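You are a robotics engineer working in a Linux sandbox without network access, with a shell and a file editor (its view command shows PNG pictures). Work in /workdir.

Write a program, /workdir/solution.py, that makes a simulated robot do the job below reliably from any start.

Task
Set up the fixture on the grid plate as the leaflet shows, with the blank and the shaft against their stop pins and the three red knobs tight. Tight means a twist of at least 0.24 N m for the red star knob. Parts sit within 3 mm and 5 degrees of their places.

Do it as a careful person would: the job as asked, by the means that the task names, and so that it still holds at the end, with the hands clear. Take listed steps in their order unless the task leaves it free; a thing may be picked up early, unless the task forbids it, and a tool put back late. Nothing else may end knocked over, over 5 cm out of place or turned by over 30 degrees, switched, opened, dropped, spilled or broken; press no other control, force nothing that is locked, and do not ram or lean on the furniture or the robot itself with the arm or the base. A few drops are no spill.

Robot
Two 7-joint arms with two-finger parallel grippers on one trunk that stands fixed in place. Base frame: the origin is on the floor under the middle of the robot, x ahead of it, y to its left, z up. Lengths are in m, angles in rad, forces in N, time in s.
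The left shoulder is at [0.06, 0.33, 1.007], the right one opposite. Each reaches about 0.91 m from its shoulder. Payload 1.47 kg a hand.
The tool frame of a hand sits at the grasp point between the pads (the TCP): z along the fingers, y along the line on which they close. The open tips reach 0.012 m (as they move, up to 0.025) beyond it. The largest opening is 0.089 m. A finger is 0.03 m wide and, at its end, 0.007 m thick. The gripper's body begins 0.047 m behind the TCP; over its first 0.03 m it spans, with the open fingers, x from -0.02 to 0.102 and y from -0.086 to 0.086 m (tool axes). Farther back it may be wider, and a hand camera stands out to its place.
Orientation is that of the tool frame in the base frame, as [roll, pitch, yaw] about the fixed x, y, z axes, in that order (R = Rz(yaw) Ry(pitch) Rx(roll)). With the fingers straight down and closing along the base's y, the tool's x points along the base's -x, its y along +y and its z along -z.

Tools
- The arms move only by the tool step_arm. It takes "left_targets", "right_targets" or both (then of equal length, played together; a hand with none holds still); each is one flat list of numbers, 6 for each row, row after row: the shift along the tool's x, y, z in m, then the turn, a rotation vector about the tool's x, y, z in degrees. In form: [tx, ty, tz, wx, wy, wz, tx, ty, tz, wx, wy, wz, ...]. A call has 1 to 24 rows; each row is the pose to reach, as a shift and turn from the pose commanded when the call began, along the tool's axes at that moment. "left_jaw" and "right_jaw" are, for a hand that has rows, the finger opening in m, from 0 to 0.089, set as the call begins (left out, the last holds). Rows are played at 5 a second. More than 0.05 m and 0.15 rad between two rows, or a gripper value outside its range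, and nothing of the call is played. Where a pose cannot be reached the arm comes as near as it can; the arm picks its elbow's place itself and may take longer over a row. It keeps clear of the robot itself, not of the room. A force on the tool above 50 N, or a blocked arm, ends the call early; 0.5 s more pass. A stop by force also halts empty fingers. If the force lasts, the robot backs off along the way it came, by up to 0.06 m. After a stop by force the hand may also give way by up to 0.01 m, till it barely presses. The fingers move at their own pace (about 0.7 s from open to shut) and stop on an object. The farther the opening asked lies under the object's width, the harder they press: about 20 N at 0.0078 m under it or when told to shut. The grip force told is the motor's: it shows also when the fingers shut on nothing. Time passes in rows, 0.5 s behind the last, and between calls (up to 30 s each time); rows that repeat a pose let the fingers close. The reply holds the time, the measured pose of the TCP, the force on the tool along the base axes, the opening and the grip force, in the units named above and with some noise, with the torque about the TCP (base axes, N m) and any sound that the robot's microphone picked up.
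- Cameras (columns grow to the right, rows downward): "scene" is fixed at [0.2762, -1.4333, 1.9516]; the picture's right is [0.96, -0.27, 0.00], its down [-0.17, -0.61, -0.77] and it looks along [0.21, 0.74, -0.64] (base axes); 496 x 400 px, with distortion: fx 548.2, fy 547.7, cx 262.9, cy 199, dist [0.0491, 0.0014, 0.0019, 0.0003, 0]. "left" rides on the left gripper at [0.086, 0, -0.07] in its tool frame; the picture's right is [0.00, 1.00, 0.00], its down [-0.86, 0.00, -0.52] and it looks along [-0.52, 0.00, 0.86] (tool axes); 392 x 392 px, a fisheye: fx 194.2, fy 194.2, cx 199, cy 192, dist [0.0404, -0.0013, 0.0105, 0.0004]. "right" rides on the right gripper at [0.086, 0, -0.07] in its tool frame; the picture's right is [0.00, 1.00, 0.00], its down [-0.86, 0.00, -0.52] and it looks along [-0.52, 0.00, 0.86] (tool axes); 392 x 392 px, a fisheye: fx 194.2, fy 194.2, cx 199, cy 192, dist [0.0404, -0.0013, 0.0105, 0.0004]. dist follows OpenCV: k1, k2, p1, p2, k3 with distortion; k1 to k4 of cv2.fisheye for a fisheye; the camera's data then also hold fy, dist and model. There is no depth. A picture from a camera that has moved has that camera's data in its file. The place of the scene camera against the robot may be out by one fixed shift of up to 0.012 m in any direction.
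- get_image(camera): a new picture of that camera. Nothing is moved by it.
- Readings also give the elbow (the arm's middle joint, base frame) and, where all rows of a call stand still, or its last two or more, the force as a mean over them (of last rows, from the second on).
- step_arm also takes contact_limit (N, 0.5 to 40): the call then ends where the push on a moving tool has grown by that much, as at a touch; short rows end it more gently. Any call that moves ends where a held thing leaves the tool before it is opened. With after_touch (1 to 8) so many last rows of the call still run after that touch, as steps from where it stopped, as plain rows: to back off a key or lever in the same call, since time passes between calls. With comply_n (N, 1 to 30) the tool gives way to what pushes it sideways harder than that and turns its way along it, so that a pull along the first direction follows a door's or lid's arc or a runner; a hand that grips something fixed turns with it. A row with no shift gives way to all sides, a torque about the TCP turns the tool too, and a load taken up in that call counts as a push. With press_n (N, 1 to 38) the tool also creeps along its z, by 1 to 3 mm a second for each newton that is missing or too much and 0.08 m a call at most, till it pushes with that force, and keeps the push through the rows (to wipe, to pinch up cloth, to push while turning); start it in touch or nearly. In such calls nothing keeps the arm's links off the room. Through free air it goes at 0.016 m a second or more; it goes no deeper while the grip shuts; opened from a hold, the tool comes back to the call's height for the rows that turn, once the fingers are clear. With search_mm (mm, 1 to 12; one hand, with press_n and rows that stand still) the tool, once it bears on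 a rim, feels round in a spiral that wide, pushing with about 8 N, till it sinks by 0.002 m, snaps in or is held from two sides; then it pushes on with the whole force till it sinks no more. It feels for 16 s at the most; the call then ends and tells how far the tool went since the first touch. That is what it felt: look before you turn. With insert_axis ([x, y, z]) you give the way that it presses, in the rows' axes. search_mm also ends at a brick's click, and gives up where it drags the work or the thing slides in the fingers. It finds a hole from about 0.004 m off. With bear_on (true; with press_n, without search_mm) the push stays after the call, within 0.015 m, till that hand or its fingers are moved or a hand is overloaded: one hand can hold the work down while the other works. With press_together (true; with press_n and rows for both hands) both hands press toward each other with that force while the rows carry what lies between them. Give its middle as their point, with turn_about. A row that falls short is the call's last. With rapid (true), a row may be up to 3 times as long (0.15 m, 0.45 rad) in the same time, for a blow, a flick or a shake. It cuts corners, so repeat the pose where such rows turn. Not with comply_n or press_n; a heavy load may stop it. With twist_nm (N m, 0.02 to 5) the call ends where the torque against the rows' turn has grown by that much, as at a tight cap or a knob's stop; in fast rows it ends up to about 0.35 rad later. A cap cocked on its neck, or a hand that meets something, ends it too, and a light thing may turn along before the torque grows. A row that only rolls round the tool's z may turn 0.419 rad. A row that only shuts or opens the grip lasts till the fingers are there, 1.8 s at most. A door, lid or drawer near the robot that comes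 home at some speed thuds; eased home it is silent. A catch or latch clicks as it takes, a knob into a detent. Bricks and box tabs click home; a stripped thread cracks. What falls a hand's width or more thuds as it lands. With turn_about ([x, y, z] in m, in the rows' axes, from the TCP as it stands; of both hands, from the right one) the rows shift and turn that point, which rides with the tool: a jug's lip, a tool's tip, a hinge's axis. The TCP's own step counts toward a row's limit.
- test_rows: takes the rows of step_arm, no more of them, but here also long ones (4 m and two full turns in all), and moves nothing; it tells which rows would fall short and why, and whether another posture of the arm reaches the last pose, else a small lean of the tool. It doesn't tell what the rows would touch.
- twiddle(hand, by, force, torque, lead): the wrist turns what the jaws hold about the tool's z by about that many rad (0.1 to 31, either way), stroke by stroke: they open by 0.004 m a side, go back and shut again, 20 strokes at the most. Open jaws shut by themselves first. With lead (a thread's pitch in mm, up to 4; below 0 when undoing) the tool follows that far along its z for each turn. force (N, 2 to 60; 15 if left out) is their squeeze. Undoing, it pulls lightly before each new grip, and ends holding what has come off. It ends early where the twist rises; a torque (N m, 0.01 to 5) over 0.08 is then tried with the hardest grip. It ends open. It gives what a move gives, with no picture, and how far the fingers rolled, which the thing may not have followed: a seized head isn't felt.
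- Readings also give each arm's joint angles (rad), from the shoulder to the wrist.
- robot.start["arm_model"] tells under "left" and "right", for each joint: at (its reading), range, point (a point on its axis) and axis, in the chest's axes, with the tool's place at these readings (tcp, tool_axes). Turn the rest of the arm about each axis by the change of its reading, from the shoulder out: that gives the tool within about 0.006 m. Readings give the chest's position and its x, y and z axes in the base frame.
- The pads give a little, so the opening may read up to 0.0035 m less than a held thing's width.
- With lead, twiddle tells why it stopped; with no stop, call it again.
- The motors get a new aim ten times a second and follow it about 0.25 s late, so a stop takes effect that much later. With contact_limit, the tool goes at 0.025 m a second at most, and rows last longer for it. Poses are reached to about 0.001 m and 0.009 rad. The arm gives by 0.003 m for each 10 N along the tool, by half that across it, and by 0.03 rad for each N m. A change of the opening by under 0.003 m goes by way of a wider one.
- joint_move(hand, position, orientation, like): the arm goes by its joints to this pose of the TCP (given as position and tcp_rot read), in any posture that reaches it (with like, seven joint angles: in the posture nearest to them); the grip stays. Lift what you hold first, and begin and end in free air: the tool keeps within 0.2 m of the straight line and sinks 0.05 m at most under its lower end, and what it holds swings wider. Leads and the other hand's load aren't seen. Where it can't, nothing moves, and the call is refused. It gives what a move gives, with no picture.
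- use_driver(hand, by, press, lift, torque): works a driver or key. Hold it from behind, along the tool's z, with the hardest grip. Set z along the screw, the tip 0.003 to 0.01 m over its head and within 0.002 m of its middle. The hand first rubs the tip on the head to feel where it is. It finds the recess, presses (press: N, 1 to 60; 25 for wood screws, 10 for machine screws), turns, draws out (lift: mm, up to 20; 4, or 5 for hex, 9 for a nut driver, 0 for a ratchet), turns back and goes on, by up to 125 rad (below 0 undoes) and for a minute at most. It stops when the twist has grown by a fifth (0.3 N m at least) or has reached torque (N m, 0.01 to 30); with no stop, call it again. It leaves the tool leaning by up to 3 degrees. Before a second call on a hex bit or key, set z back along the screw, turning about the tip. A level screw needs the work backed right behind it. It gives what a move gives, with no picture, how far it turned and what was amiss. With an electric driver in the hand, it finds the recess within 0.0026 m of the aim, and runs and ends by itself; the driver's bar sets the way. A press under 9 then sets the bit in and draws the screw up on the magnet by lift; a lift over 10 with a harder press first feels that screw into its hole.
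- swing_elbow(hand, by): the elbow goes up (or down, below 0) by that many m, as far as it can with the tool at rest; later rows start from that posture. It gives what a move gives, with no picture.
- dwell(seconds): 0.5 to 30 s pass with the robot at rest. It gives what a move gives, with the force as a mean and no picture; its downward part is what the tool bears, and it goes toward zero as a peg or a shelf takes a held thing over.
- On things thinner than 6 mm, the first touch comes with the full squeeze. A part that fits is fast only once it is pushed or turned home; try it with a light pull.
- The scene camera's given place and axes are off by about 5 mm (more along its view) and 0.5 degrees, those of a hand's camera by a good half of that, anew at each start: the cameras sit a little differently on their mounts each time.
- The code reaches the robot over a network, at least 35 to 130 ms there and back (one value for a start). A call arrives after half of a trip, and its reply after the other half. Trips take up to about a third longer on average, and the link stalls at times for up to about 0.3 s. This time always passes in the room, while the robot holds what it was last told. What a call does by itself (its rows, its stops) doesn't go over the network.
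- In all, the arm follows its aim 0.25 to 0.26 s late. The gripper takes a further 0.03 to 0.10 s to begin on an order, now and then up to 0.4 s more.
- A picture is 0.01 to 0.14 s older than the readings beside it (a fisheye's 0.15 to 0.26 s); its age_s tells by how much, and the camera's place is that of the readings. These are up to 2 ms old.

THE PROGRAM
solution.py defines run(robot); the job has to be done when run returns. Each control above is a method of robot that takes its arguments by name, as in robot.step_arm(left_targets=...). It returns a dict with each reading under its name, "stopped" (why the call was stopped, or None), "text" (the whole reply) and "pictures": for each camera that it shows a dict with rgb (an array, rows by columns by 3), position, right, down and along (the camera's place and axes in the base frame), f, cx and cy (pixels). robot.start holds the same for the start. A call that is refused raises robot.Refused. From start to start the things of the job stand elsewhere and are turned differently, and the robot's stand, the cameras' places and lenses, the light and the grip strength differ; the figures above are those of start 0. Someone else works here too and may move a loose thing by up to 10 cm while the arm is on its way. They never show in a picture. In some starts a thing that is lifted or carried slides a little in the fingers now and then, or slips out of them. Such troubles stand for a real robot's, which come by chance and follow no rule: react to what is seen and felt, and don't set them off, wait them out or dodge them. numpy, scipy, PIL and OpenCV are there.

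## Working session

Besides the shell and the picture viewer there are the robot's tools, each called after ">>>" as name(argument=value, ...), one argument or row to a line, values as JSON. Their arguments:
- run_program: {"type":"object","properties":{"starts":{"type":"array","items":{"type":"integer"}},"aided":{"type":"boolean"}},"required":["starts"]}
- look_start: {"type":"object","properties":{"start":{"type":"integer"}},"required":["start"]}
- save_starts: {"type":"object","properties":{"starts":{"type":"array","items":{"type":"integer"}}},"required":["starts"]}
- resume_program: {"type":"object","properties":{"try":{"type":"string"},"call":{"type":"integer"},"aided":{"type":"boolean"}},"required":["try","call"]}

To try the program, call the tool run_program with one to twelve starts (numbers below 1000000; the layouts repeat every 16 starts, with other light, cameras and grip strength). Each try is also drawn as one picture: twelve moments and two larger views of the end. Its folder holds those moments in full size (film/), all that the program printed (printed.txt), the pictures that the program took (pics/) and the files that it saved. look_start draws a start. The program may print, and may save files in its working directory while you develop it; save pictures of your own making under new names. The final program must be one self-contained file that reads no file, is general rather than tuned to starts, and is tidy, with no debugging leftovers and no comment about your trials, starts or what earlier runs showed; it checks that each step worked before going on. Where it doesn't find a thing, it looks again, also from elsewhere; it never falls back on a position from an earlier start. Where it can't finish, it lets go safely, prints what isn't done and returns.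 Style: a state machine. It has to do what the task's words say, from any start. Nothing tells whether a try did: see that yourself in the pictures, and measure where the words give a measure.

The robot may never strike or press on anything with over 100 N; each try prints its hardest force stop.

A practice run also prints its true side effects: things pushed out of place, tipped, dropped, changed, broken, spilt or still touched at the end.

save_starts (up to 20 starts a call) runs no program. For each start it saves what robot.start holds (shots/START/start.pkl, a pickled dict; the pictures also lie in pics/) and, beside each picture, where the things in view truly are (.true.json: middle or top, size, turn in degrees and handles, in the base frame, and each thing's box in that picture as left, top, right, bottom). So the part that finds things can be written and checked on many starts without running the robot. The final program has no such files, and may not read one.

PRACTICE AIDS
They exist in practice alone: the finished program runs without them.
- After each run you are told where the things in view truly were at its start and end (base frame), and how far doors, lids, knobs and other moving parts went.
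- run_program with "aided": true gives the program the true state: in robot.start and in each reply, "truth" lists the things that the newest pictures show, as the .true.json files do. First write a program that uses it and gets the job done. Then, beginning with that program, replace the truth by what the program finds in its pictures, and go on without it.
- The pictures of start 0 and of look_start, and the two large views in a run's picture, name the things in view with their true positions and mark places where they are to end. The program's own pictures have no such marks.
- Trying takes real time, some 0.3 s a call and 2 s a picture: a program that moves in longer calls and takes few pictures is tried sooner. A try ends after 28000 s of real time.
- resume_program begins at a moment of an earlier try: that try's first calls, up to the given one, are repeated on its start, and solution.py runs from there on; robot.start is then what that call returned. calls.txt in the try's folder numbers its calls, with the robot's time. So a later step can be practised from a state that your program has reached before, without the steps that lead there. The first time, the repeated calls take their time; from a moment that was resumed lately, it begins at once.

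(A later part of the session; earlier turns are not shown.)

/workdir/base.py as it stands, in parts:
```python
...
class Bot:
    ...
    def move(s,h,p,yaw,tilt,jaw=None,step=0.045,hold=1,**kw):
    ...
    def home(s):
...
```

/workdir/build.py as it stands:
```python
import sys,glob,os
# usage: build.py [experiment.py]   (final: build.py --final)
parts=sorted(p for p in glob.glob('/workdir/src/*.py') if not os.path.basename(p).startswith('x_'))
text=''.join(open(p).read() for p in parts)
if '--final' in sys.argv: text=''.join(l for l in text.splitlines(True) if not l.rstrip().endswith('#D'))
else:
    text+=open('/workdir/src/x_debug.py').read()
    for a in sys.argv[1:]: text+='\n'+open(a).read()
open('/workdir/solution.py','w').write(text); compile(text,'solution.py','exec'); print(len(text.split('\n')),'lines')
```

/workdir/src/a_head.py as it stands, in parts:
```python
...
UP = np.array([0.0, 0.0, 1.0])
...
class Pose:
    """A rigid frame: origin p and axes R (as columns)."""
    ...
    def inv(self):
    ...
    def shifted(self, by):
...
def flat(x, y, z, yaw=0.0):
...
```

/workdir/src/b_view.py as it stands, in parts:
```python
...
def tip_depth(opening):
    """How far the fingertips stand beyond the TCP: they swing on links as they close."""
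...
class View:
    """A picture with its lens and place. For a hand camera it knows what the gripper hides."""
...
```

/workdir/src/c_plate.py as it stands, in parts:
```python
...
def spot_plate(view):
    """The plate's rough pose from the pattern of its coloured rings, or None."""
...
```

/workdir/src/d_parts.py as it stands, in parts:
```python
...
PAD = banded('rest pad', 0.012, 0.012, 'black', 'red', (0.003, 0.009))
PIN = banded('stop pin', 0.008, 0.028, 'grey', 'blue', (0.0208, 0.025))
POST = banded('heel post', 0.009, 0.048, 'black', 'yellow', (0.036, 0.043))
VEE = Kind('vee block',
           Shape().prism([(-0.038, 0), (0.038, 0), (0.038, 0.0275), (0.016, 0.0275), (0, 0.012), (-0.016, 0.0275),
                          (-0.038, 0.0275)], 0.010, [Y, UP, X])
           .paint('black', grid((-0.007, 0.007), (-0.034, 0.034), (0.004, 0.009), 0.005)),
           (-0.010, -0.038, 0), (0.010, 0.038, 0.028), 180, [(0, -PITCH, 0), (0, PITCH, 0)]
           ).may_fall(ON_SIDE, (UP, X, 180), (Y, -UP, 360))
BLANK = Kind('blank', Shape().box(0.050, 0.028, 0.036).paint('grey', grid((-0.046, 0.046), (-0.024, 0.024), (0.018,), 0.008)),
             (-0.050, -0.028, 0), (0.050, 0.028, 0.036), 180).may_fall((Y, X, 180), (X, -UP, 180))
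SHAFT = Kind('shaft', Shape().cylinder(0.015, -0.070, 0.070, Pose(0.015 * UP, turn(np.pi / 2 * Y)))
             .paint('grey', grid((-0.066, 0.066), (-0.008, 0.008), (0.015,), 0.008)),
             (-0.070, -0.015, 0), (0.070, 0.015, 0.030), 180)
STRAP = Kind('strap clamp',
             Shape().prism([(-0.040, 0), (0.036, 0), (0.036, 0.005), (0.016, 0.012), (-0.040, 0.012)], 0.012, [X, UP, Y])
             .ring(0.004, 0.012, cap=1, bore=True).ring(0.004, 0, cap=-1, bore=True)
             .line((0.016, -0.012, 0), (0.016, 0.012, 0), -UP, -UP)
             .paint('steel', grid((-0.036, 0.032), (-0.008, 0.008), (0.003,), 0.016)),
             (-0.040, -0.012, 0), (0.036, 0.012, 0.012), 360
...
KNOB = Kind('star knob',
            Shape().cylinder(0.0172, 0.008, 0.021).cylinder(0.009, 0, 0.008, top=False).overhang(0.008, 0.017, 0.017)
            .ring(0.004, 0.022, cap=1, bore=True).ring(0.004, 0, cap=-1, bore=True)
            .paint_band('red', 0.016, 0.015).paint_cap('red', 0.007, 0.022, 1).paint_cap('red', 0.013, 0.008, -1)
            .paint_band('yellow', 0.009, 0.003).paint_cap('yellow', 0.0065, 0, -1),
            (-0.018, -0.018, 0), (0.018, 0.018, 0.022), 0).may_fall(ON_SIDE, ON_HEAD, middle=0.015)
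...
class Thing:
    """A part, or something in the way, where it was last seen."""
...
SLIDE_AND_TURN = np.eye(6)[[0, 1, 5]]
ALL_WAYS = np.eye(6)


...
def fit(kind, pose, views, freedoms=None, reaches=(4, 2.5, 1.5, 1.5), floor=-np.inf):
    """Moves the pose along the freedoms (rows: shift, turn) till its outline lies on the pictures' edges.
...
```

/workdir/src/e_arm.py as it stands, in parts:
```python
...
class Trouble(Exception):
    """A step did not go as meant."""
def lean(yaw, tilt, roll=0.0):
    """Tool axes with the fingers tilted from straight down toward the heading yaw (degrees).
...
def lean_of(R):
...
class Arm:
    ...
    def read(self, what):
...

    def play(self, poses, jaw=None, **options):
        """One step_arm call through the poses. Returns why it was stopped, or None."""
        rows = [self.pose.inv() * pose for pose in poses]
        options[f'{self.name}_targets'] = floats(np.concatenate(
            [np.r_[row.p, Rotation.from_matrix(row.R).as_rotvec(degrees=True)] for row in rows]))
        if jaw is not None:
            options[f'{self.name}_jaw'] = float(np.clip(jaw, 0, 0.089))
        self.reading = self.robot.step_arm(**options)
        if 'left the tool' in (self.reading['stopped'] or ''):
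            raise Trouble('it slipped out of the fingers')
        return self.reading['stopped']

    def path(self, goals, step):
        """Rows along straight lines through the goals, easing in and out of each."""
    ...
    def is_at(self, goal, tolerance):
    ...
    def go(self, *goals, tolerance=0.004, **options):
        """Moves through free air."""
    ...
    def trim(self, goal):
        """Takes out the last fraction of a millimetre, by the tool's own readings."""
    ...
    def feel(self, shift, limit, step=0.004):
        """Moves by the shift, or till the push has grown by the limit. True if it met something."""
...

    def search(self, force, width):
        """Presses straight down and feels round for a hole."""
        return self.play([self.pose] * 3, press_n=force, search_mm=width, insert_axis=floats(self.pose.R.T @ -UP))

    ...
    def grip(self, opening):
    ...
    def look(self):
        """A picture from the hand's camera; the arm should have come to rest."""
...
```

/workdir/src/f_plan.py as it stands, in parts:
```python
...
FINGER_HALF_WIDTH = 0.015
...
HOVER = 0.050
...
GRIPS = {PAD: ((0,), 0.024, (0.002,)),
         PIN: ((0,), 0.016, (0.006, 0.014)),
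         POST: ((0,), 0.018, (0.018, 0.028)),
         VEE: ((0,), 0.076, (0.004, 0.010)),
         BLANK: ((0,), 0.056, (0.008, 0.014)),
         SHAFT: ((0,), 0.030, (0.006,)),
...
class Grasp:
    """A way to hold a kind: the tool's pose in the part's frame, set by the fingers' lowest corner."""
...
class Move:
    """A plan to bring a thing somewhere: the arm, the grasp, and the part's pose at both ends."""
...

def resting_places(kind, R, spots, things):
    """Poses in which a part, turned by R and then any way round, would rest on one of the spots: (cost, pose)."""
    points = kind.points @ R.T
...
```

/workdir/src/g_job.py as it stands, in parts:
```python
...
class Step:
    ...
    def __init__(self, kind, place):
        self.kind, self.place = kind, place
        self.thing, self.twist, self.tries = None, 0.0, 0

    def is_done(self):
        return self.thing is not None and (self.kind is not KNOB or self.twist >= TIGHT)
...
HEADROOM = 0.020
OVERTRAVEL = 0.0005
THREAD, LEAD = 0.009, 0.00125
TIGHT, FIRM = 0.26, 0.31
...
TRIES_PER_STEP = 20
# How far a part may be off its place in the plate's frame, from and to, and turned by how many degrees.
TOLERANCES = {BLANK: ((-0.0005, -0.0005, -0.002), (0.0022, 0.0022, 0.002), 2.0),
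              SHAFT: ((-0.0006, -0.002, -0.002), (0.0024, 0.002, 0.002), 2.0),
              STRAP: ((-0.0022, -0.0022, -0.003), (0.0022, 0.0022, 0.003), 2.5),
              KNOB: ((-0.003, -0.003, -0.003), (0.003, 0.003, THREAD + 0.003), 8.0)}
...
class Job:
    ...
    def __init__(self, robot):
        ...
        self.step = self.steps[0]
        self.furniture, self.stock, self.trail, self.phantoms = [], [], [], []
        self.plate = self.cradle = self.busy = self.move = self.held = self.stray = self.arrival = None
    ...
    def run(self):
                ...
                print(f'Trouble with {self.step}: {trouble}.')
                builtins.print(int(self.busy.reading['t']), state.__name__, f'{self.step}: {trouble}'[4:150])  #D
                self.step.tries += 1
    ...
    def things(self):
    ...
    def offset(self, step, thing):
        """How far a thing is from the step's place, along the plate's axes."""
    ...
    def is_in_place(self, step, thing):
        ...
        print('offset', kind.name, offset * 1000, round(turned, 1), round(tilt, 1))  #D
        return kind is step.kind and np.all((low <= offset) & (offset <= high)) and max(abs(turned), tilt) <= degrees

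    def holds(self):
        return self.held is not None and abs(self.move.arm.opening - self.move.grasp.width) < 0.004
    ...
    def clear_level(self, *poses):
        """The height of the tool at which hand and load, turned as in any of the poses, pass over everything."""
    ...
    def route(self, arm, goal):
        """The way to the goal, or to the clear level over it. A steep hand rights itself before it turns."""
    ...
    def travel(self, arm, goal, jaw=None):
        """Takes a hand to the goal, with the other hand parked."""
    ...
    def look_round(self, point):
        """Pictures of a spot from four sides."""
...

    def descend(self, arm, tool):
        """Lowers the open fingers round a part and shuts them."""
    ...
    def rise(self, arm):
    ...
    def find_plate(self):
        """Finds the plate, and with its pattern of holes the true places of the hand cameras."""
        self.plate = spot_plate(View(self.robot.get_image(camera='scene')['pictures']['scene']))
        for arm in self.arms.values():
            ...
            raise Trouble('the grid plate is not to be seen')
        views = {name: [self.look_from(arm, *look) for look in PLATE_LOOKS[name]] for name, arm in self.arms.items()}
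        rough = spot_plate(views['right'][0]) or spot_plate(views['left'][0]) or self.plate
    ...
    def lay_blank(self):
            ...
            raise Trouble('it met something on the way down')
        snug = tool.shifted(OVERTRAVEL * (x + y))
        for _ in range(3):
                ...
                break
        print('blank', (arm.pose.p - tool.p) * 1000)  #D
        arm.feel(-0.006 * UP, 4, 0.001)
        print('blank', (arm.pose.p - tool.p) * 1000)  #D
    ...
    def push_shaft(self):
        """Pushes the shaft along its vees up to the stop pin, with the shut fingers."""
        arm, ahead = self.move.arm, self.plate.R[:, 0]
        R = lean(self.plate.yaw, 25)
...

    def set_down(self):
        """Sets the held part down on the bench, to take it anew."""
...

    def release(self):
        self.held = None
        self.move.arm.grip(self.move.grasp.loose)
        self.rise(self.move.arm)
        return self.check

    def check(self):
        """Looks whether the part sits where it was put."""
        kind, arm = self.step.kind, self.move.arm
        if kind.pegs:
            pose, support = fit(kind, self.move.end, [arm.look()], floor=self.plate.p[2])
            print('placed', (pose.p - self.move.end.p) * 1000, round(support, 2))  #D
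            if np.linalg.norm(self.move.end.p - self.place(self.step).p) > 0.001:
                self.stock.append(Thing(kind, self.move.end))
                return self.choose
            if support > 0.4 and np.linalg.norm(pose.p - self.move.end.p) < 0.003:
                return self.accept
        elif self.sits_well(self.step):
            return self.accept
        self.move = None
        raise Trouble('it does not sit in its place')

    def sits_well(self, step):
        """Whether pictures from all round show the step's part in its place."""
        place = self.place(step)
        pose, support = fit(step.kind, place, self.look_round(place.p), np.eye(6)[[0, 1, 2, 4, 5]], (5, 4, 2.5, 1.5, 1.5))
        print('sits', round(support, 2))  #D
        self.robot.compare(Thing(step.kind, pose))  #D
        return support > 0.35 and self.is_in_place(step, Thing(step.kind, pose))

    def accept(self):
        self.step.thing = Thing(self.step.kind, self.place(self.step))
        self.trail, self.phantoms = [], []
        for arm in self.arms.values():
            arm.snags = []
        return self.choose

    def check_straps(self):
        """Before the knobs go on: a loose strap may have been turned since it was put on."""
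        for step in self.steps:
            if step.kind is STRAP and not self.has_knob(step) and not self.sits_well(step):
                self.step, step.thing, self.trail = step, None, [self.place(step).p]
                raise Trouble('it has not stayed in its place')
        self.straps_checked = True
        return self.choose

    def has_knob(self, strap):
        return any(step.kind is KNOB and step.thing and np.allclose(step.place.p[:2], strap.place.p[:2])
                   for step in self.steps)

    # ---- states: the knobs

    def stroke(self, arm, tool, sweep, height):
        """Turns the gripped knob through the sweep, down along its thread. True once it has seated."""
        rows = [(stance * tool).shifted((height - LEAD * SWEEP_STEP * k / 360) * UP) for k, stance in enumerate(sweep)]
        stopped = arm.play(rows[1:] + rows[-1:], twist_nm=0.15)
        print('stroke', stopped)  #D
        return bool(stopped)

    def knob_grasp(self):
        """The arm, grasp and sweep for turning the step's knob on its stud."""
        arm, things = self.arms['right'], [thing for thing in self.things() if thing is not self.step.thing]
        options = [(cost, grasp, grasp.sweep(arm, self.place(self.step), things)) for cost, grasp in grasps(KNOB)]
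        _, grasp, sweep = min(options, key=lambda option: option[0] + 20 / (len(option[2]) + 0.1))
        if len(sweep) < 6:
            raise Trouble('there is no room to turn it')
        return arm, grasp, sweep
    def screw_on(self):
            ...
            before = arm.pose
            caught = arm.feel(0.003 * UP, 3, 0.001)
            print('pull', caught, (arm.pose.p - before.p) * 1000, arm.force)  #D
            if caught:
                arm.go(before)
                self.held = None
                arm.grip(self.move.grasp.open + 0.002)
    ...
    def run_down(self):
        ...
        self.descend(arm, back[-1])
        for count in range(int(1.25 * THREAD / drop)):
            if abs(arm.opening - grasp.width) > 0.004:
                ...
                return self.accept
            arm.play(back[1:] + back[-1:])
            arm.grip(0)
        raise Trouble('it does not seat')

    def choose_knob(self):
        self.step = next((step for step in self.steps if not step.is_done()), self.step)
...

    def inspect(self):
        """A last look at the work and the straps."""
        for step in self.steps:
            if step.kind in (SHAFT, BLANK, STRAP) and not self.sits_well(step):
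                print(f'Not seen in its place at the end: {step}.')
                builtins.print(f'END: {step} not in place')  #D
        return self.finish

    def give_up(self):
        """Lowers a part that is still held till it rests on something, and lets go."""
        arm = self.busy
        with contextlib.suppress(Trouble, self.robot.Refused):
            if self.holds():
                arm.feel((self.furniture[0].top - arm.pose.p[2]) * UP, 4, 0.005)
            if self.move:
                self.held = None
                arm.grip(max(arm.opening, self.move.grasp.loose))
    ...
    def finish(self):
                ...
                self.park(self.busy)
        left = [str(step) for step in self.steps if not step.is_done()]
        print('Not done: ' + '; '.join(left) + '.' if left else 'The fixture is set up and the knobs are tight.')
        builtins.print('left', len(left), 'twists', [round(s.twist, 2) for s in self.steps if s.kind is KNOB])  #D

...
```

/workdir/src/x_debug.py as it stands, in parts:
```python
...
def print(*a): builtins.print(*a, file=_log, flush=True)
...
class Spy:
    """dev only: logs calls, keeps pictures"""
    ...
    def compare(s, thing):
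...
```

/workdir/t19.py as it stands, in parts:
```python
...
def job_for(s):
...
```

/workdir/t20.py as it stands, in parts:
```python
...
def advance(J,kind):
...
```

```bash
cd /workdir
cat > ed.py <<'E'
def sub(f,a,b):
    f='/workdir/src/'+f+'.py'; t=open(f).read(); assert t.count(a)==1,(f,t.count(a),a); open(f,'w').write(t.replace(a,b))
def between(f,a,b,new):
    """replace from a up to (not including) b"""
    f='/workdir/src/'+f+'.py'; t=open(f).read(); assert t.count(a)==1,(f,t.count(a),a); i=t.index(a); j=t.index(b,i+1); open(f,'w').write(t[:i]+new+t[j:])
E
python3 - <<'E'
from ed import *
sub('e_arm','''    def play(self, poses, jaw=None, **options):
        """One step_arm call through the poses. Returns why it was stopped, or None."""
        rows = [self.pose.inv() * pose for pose in poses]''','''    def play(self, poses, jaw=None, origin=None, **options):
        """One step_arm call through the poses. Returns why it was stopped, or None.

        A hand that holds something fast is not quite where it was told to be; origin is that told pose.
        """
        rows = [(origin or self.pose).inv() * pose for pose in poses]''')
J='g_job'
sub(J,'''        self.thing, self.twist, self.tries = None, 0.0, 0
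''','''        self.thing, self.twist, self.tries = None, 0.0, 0
        self.overtravel = SNUG
''')
sub(J,"OVERTRAVEL = 0.0005\n","# The work is pushed this far past the place where it would just touch its pins, which have some play.\nSNUG = np.array([0.0007, 0.0007, 0.0])\n")
sub(J,"SHAFT: ((-0.0006, -0.002, -0.002), (0.0024, 0.002, 0.002), 2.0),","SHAFT: ((-0.0008, -0.002, -0.002), (0.0020, 0.002, 0.002), 2.0),")
sub(J,"BLANK: ((-0.0005, -0.0005, -0.002), (0.0022, 0.0022, 0.002), 2.0),","BLANK: ((-0.0005, -0.0005, -0.003), (0.0022, 0.0022, 0.002), 2.0),")
sub(J,"STRAP: ((-0.0022, -0.0022, -0.003), (0.0022, 0.0022, 0.003), 2.5),","STRAP: ((-0.0024, -0.0024, -0.004), (0.0024, 0.0024, 0.003), 3.0),")
sub(J,"        return kind is step.kind and np.all((low <= offset) & (offset <= high)) and max(abs(turned), tilt) <= degrees",
"""        return (kind is step.kind and np.all((low <= offset) & (offset <= high))
                and abs(turned) <= degrees and tilt <= degrees + 2""")
between(J,'''        self.plate = spot_plate(View(self.robot.get_image''','''        views = {name: [self.look_from''','''        self.plate = self.glimpse_plate()
''')
sub(J,'''    def descend(self, arm, tool):''','''    def glimpse_plate(self):
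        """The plate's rough pose: from the scene camera, or else from a hand passing high over the bench."""
        plate = None if self.step.tries else spot_plate(View(self.robot.start['pictures']['scene']))
        arm = self.busy = self.arms['right']
        for y in (-0.30, -0.10, 0.10):
            if plate is None:
                arm.go(Pose((0.60, y, arm.home.p[2]), lean(0, 25)), rest=3)
                plate = spot_plate(arm.look())
        if plate is None:
            raise Trouble('the grid plate is not to be seen')
        return plate

    def descend(self, arm, tool):''')
sub(J,"builtins.print(int(self.busy.reading['t']), state","builtins.print(int(self.robot.last['t']), state")
between(J,'''        snug = tool.shifted(OVERTRAVEL * (x + y))''','''        print('blank', (arm.pose.p - tool.p) * 1000)  #D
        arm.feel(-0.006''','''        for way in (y, x):
            arm.creep(tool.p + self.plate.R @ self.step.overtravel, way)
''')
sub('e_arm','''    def search(self, force, width):''','''    def creep(self, point, way):
        """Pushes gently along a way till the TCP is level with the point, or meets firm resistance."""
        for _ in range(4):
            rest = (point - self.pose.p) @ way
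            if rest < 0.0002 or self.feel((rest - 0.0008 if rest > 0.0015 else rest) * way, 6, 0.001):
                break

    def search(self, force, width):''')
between(J,'''        arm, ahead = self.move.arm, self.plate.R[:, 0]''','''    def set_down(self):''','''        arm, ahead = self.arms['right'], self.plate.R[:, 0]
        R = lean(self.plate.yaw, 25)
        end = self.place(self.step)([SHAFT.low[0] + self.step.overtravel[0], 0, SHAFT.middle])
        touch = Pose(end - R @ [FINGER_HALF_WIDTH, 0, tip_depth(0)], R)
        start = touch.shifted(-0.016 * ahead)
        self.travel(arm, start.shifted(0.06 * UP), jaw=0)
        if arm.feel(-0.06 * UP, 4, 0.01):
            raise Trouble('there is no room behind it')
        arm.creep(touch.p, ahead)
        print('push', (arm.pose.p - touch.p) * 1000)  #D
        arm.go(start, start.shifted(0.06 * UP), rest=3)
        return self.check

''')
between(J,'''    def release(self):''','''    def accept(self):''','''    def release(self):
        self.held = None
        self.move.arm.grip(self.move.grasp.loose)
        self.rise(self.move.arm)
        return self.check_peg if self.step.kind.pegs else self.check

    def check_peg(self):
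        """Looks whether the pegged part stands where it was put, which may be a halfway place."""
        kind, move, self.move = self.step.kind, self.move, None
        pose, support = fit(kind, move.end, [move.arm.look()], floor=self.plate.p[2])
        print('placed', (pose.p - move.end.p) * 1000, round(support, 2))  #D
        if support < 0.4 or np.linalg.norm(pose.p - move.end.p) > 0.003:
            raise Trouble('it does not stand where it was put')
        if np.linalg.norm(move.end.p - self.place(self.step).p) < 0.001:
            return self.accept
        self.stock.append(Thing(kind, move.end))
        return self.choose

    def check(self):
        """Looks whether the work or a strap sits in its place, and goes on to right a small miss."""
        step, place, self.move = self.step, self.place(self.step), None
        thing = self.observe(step)
        if thing and self.is_in_place(step, thing):
            return self.accept
        step.tries += 1
        if thing and step.tries < TRIES_PER_STEP:
            miss = SNUG - self.offset(step, thing)
            if np.abs(miss).max() < 0.004:
                step.overtravel = np.clip(step.overtravel + 0.6 * miss, 0, 3 * SNUG)
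            pushed = Thing(step.kind, thing.pose.shifted(miss[0] * self.plate.R[:, 0]))
            if step.kind is SHAFT and miss[0] > 0 and self.is_in_place(step, pushed):
                return self.push_shaft
            if step.kind is STRAP and self.is_only_turned(step, thing):
                return self.square
        raise Trouble('it does not sit in its place')

''')
sub(J,'''    def descend(self, arm, tool):''','''    def observe(self, step):
        """The step's part as pictures from all round show it at its place, or None."""
        place = self.place(step)
        pose, support = fit(step.kind, place, self.look_round(place.p), ALL_BUT_ROLL, (5, 4, 2.5, 1.5, 1.5))
        print('sits', round(support, 2))  #D
        self.robot.compare(Thing(step.kind, pose))  #D
        return Thing(step.kind, pose) if support > 0.35 else None

    def descend(self, arm, tool):''')
sub('d_parts',"ALL_WAYS = np.eye(6)\n","ALL_BUT_ROLL = np.eye(6)[[0, 1, 2, 4, 5]]\nALL_WAYS = np.eye(6)\n")
sub(J,'''    def holds(self):''','''    def is_only_turned(self, step, thing):
        return self.is_in_place(step, Thing(step.kind, Pose(thing.pose.p, self.place(step).R)))

    def mate(self, step, kind):
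        """The step that puts a kind of part on the same stud."""
        return next(other for other in self.steps
                    if other.kind is kind and np.allclose(other.place.p[:2], step.place.p[:2]))

    def holds(self):''')
between(J,'''    def check_straps(self):''','''    # ---- states: the knobs''','''    def check_straps(self):
        """Before the knobs go on: a loose strap may have been turned since it was put on."""
        for step in self.steps:
            if step.kind is STRAP and not self.mate(step, KNOB).thing:
                thing = self.observe(step)
                if not (thing and self.is_in_place(step, thing)):
                    self.step, step.thing, self.trail = step, None, [self.place(step).p]
                    return self.check
        self.straps_checked = True
        return self.choose

    def square(self):
        """Turns a strap that sits askew on its stud back into line, by closing the fingers on one of its ends."""
        step, place, knob = self.step, self.place(self.step), self.mate(self.step, KNOB)
        self.move = plan_squaring(self.arms.values(), place, [t for t in self.things() if t is not step.thing])
        if self.move.grasp is None:
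            raise Trouble('there is no room to set it straight')
        arm, tool = self.move.arm, place * self.move.grasp.tool
        print('square', arm.name, lean_of(tool.R), self.move.grasp.tool.p, self.move.cost)  #D
        self.travel(arm, tool.shifted(HOVER * UP), jaw=self.move.grasp.open)
        self.descend(arm, tool)
        arm.grip(self.move.grasp.open)
        self.rise(arm)
        if knob.thing:
            self.step = knob
            return self.run_down
        return self.check

''')
sub('f_plan','''def resting_places(kind''','''def plan_squaring(arms, place, things):
    """The best Move, without a lift, that closes the fingers on one end of a strap at its place."""
    best = Move()
    for arm, heading, tilt, corner in itertools.product(arms, (0, 180), (0, 8, 15), (-0.048, -0.045, 0.015, 0.018)):
        grasp = Grasp(STRAP, heading, tilt, [corner, 0, 0.002], GRIPS[STRAP][1], gap=0.011)
        cost = tilt / 15 + grasp.cost(arm, place, grasp.open, things)
        if cost < best.cost:
            best = Move(cost, arm, grasp)
    return best


def resting_places(kind''')
sub(J,"stopped = arm.play(rows[1:] + rows[-1:], twist_nm=0.15)","stopped = arm.play(rows[1:] + rows[-1:], origin=rows[0], twist_nm=0.15)")
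sub(J,'''            caught = arm.feel(0.003 * UP, 3, 0.001)
''','''            arm.feel(0.003 * UP, 5, 0.001)
            caught = arm.pose.p[2] - before.p[2] < 0.0015
''')
sub(J,'''            if caught:
                arm.go(before)
''','''            if caught:
''')
sub(J,"for count in range(int(1.25 * THREAD / drop)):","for count in range(int(1.5 * THREAD / drop)):")
sub(J,'''            arm.play(back[1:] + back[-1:])
''','''            arm.play(back[1:] + back[-1:], origin=back[0].shifted(-drop * UP))
            if not arm.is_at(back[-1], 0.002):
                arm.trim(back[-1])
''')
sub(J,'''    def choose_knob(self):''','''    def loosen(self):
        """Eases the knob over the step's strap by one stroke."""
        strap, self.step = self.step, self.mate(self.step, KNOB)
        self.step.twist = 0.0
        arm, grasp, sweep = self.knob_grasp()
        self.move = Move(0.0, arm, grasp)
        rows = [stance * grasp.tool for stance in sweep[::-1]]
        self.travel(arm, rows[0].shifted(HOVER * UP), jaw=grasp.open + 0.002)
        self.descend(arm, rows[0])
        arm.play(rows[1:] + rows[-1:], origin=rows[0])
        arm.grip(grasp.open + 0.002)
        self.rise(arm)
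        self.step = strap
        return self.square

    def choose_knob(self):''')
between(J,'''    def inspect(self):''','''    def give_up(self):''','''    def inspect(self):
        """A last look at the straps and the work. A strap that has turned under its knob is set straight."""
        self.doubts = []
        for step in self.steps[::-1]:
            if step.kind in (SHAFT, BLANK, STRAP):
                thing = self.observe(step)
                if thing and self.is_in_place(step, thing):
                    continue
                step.tries += 4
                if thing and step.kind is STRAP and self.is_only_turned(step, thing) and step.tries < TRIES_PER_STEP:
                    self.step = step
                    return self.loosen
                self.doubts.append(step)
        return self.finish

''')
sub(J,"self.furniture, self.stock, self.trail, self.phantoms = [], [], [], []","self.furniture, self.stock, self.trail, self.phantoms, self.doubts = [], [], [], [], []")
sub(J,"left = [str(step) for step in self.steps if not step.is_done()]","left = [str(step) for step in self.steps if not step.is_done() or step in self.doubts]")
sub(J,"builtins.print('left', len(left), 'twists', [round(s.twist, 2) for s","builtins.print('left', len(left), left[:2], 'twists', [round(float(s.twist), 2) for s")
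E
grep -n 'OVERTRAVEL\|sits_well\|has_knob' src/*.py; python3 build.py; cat > q.py <<'E'
from t20 import *
J=job_for(0); advance(J,KNOB)
for withknob in (0,1):
    for st in J.steps:
        if st.kind is KNOB and withknob: st.thing=Thing(KNOB,J.place(st))
    for st in J.steps:
        if st.kind is STRAP:
            m=plan_squaring(J.arms.values(),J.place(st),[t for t in J.things() if t is not st.thing])
            print(st,m.cost,m.grasp and (m.arm.name,lean_of((J.place(st)*m.grasp.tool).R),m.grasp.tool.p))
E
python3 q.py
```

```text
Traceback (most recent call last):
  File "/workdir/build.py", line 9, in <module>
    open('/workdir/solution.py','w').write(text); compile(text,'solution.py','exec'); print(len(text.split('\n')),'lines')
                                                  ~~~~~~~^^^^^^^^^^^^^^^^^^^^^^^^^^^
  File "solution.py", line 1262
    return (kind is step.kind and np.all((low <= offset) & (offset <= high))
           ^
SyntaxError: '(' was never closed
Traceback (most recent call last):
  File "/workdir/q.py", line 1, in <module>
    from t20 import *
  File "/workdir/t20.py", line 1, in <module>
    from t19 import *
  File "/workdir/t19.py", line 3, in <module>
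    g=src('a_head','b_view','c_plate','d_parts','e_arm','f_plan','g_job'); g['builtins']=builtins; globals().update(g)
  File "/workdir/dev.py", line 5, in src
    for n in names: exec(compile(open(f'/workdir/src/{n}.py').read(),n,'exec'),g)
                         ~~~~~~~^^^^^^^^^^^^^^^^^^^^^^^^^^^^^^^^^^^^^^^^^^^^^^
  File "g_job", line 110
    return (kind is step.kind and np.all((low <= offset) & (offset <= high))
           ^
SyntaxError: '(' was never closed
```

```bash
cd /workdir && sed -n 100,122p src/g_job.py; grep -n 'def ' src/g_job.py | awk -F'def ' '{printf "%s ", $2}' | sed 's/(self[^:]*://g'
```

```text
    def offset(self, step, thing):
        """How far a thing is from the step's place, along the plate's axes."""
        return (thing.pose.p - self.place(step).p) @ self.plate.R

    def is_in_place(self, step, thing):
        low, high, degrees = TOLERANCES.get(step.kind, PEG_TOLERANCE)
        offset, kind = self.offset(step, thing), thing.kind
        turned = wrap(thing.pose.yaw - self.place(step).yaw, kind.period) if kind.period else 0.0
        tilt = abs(np.degrees(thing.pose.R[2, 0])) if kind is SHAFT else thing.pose.tilt
        print('offset', kind.name, offset * 1000, round(turned, 1), round(tilt, 1))  #D
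        return (kind is step.kind and np.all((low <= offset) & (offset <= high))
                and abs(turned) <= degrees and tilt <= degrees + 2

    def is_only_turned(self, step, thing):
        return self.is_in_place(step, Thing(step.kind, Pose(thing.pose.p, self.place(step).R)))

    def mate(self, step, kind):
        """The step that puts a kind of part on the same stud."""
        return next(other for other in self.steps
                    if other.kind is kind and np.allclose(other.place.p[:2], step.place.p[:2]))

    def holds(self):
        return self.held is not None and abs(self.move.arm.opening - self.move.grasp.width) < 0.004
__init__ is_done __str__ __init__ run things place spots free_places offset is_in_place is_only_turned mate holds expect_hold clear_level route park travel look_from look_round glimpse_plate observe descend rise unfold find_plate survey_bench survey_rack search choose plan approach pick carry lower sink insert slip_on lay_blank lay_shaft push_shaft set_down release check_peg check accept check_straps square stroke knob_grasp screw_on run_down loosen choose_knob tighten recover inspect give_up finish run(robot): 
```

```bash
cd /workdir && python3 - <<'E'
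from ed import *
sub('g_job',"and tilt <= degrees + 2\n","and tilt <= degrees + 2)\n")
E
python3 build.py; python3 q.py; cat e7.py
```

```text
1918 lines
the strap clamp at row 2, column 3 5.250052290382513 ('left', array([-0., 15.,  0.]), array([ 0.04, -0.  ,  0.03]))
the strap clamp at row 0, column -2 1.5313349401046747 ('right', array([90., 15.,  0.]), array([-0.04,  0.  ,  0.03]))
the strap clamp at row -2, column 3 1.0429783782709938 ('left', array([0., 8., 0.]), array([-0.037,  0.   ,  0.029]))
the strap clamp at row 2, column 3 5.250052290382513 ('left', array([-0., 15.,  0.]), array([ 0.04, -0.  ,  0.03]))
the strap clamp at row 0, column -2 2.2177273208138306 ('right', array([90., 15.,  0.]), array([-0.04,  0.  ,  0.03]))
the strap clamp at row -2, column 3 1.2564747565181165 ('left', array([ 0., -0.,  0.]), array([-0.033,  0.   ,  0.027]))
def run(robot):
    robot=Spy(robot)
    try:
        rng=np.random.default_rng(int(abs(robot.start['left_position'][0])*1e6))
        job=Job(robot); carry=job.carry
        def drop():
            m=job.move; arm=m.arm; kind=job.step.kind
            if kind.pegs and rng.random()<0.35 and not job.relay: return carry()
            goal=m.end*job.held.inv(); f=rng.random()
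            a,b=lean_of(arm.pose.R),lean_of(goal.R)
            p=arm.pose.p+f*(goal.p-arm.pose.p); low=(arm.pose*job.held).p[2]+kind.low[2]-(0.012 if kind.pegs else 0)
            p[2]=arm.pose.p[2]+0.847-low
            g=within_reach(arm,Pose(p,lean(*(a+f*(b-a)))))
            arm.follow([within_reach(arm,Pose([*arm.pose.p[:2],p[2]],arm.pose.R)),g],rest=0)
            c=(arm.pose*job.held).p.copy(); d=unit((goal.p-arm.pose.p)*[1,1,0])
            arm.follow([within_reach(arm,g.shifted(0.06*d+0.02*UP))],jaw=min(0.089,m.grasp.width+0.012))
            print('DROP',kind.name,c)
            robot.tag=f'drop {kind.name} {c[0]:.3f} {c[1]:.3f}'
            h=bearing(arm,c)
            for lat,back in ((0,0.07),(0.09,0.03),(-0.09,0.03)):
                T=within_reach(arm,Pose([c[0],c[1],job.plate.p[2]+0.135]+yawed(h)@[-back,lat,0],lean(h,30)))
                arm.follow([T],jaw=0.089,rest=3); arm.look()
            job.steps.remove(job.step)
            return job.choose
        job.carry=drop; job.tighten=lambda: None
        approach=job.approach
        def safe():
            try: return approach()
            except Trouble: job.stock.remove(job.move.thing); job.steps.remove(job.step); return job.choose
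        job.approach=safe
        pick=job.pick
        def safe2():
            try: return pick()
            except Trouble:
                job.move.arm.grip(job.move.grasp.open); job.stock.remove(job.move.thing); job.steps.remove(job.step); return job.choose
        job.pick=safe2
        job.run()
    except Exception:
        import traceback; print(traceback.format_exc()); builtins.print(traceback.format_exc()[-300:])
```

```bash
cd /workdir && cat > e8.py <<'E'
# dev: lets parts go on the way, to exercise the recoveries
TRIES_PER_STEP = 12
DROP_CHANCE = {PAD: .5, PIN: .45, POST: .5, VEE: .4, SHAFT: .6, BLANK: .5, STRAP: .5, KNOB: .5}
class TestJob(Job):
    askew = True
    def __init__(s, robot):
        super().__init__(robot); s.rng = np.random.default_rng(int(abs(robot.start['left_position'][0]) * 1e6) + SEED); s.dropped = set()
    def carry(s):
        m, rng = s.move, s.rng; arm = m.arm; kind = s.step.kind
        first = s.step not in s.dropped; s.dropped.add(s.step)
        if not first or rng.random() > DROP_CHANCE[kind]:
            if s.askew and s.step is s.steps[16] and s.arrival == s.slip_on: m.end = m.end * flat(0, 0, 0, 8)
            return super().carry()
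        tool = m.end * s.held.inv(); goal = tool.shifted((s.clear_level(tool) - tool.p[2]) * UP)
        rows = arm.path(s.route(arm, goal), 0.04); early = rng.random() < 0.5
        k = min(rng.integers(1, 5) if early else rng.integers(4, max(len(rows), 5)), len(rows) - 1, 20)
        arm.play(rows[:k]); c = (arm.pose * s.held).p
        arm.play(rows[k:k + 4] + rows[k:k + 4][-1:], jaw=min(0.089, m.grasp.width + 0.012)); arm.grip(0)
        print('DROP', kind.name, c); builtins.print('D', end='')
        raise Trouble('drop')
    def check(s):
        if s.askew and s.step is s.steps[16]: s.askew = False; s.straps_checked = True; s.move = None; return s.accept
        return super().check()
    def check_straps(s): s.straps_checked = True; return s.choose
    def give_up(s):
        builtins.print('GIVE UP', s.step); print('GIVE UP', s.step)
        if s.holds() or s.step.kind is KNOB or not s.calibrated: return super().give_up()
        s.stock = [t for t in s.stock if t is not s.stray]; s.stray = s.move = None
        return s.accept
SEED = 0
def run(robot):
    try: TestJob(Spy(robot)).run()
    except Exception:
        import traceback; print(traceback.format_exc()); builtins.print(traceback.format_exc()[-300:])
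E
python3 - <<'E'
from ed import *
sub('g_job',"builtins.print(int(self.robot.last['t']), state.__name__, f'{self.step}: {trouble}'[4:150])  #D","str(trouble) == 'drop' or builtins.print(int(self.robot.last['t']), state.__name__, self.step.kind.name[-5:], str(trouble)[:40])  #D")
E
python3 build.py e8.py
```

```text
1953 lines
```

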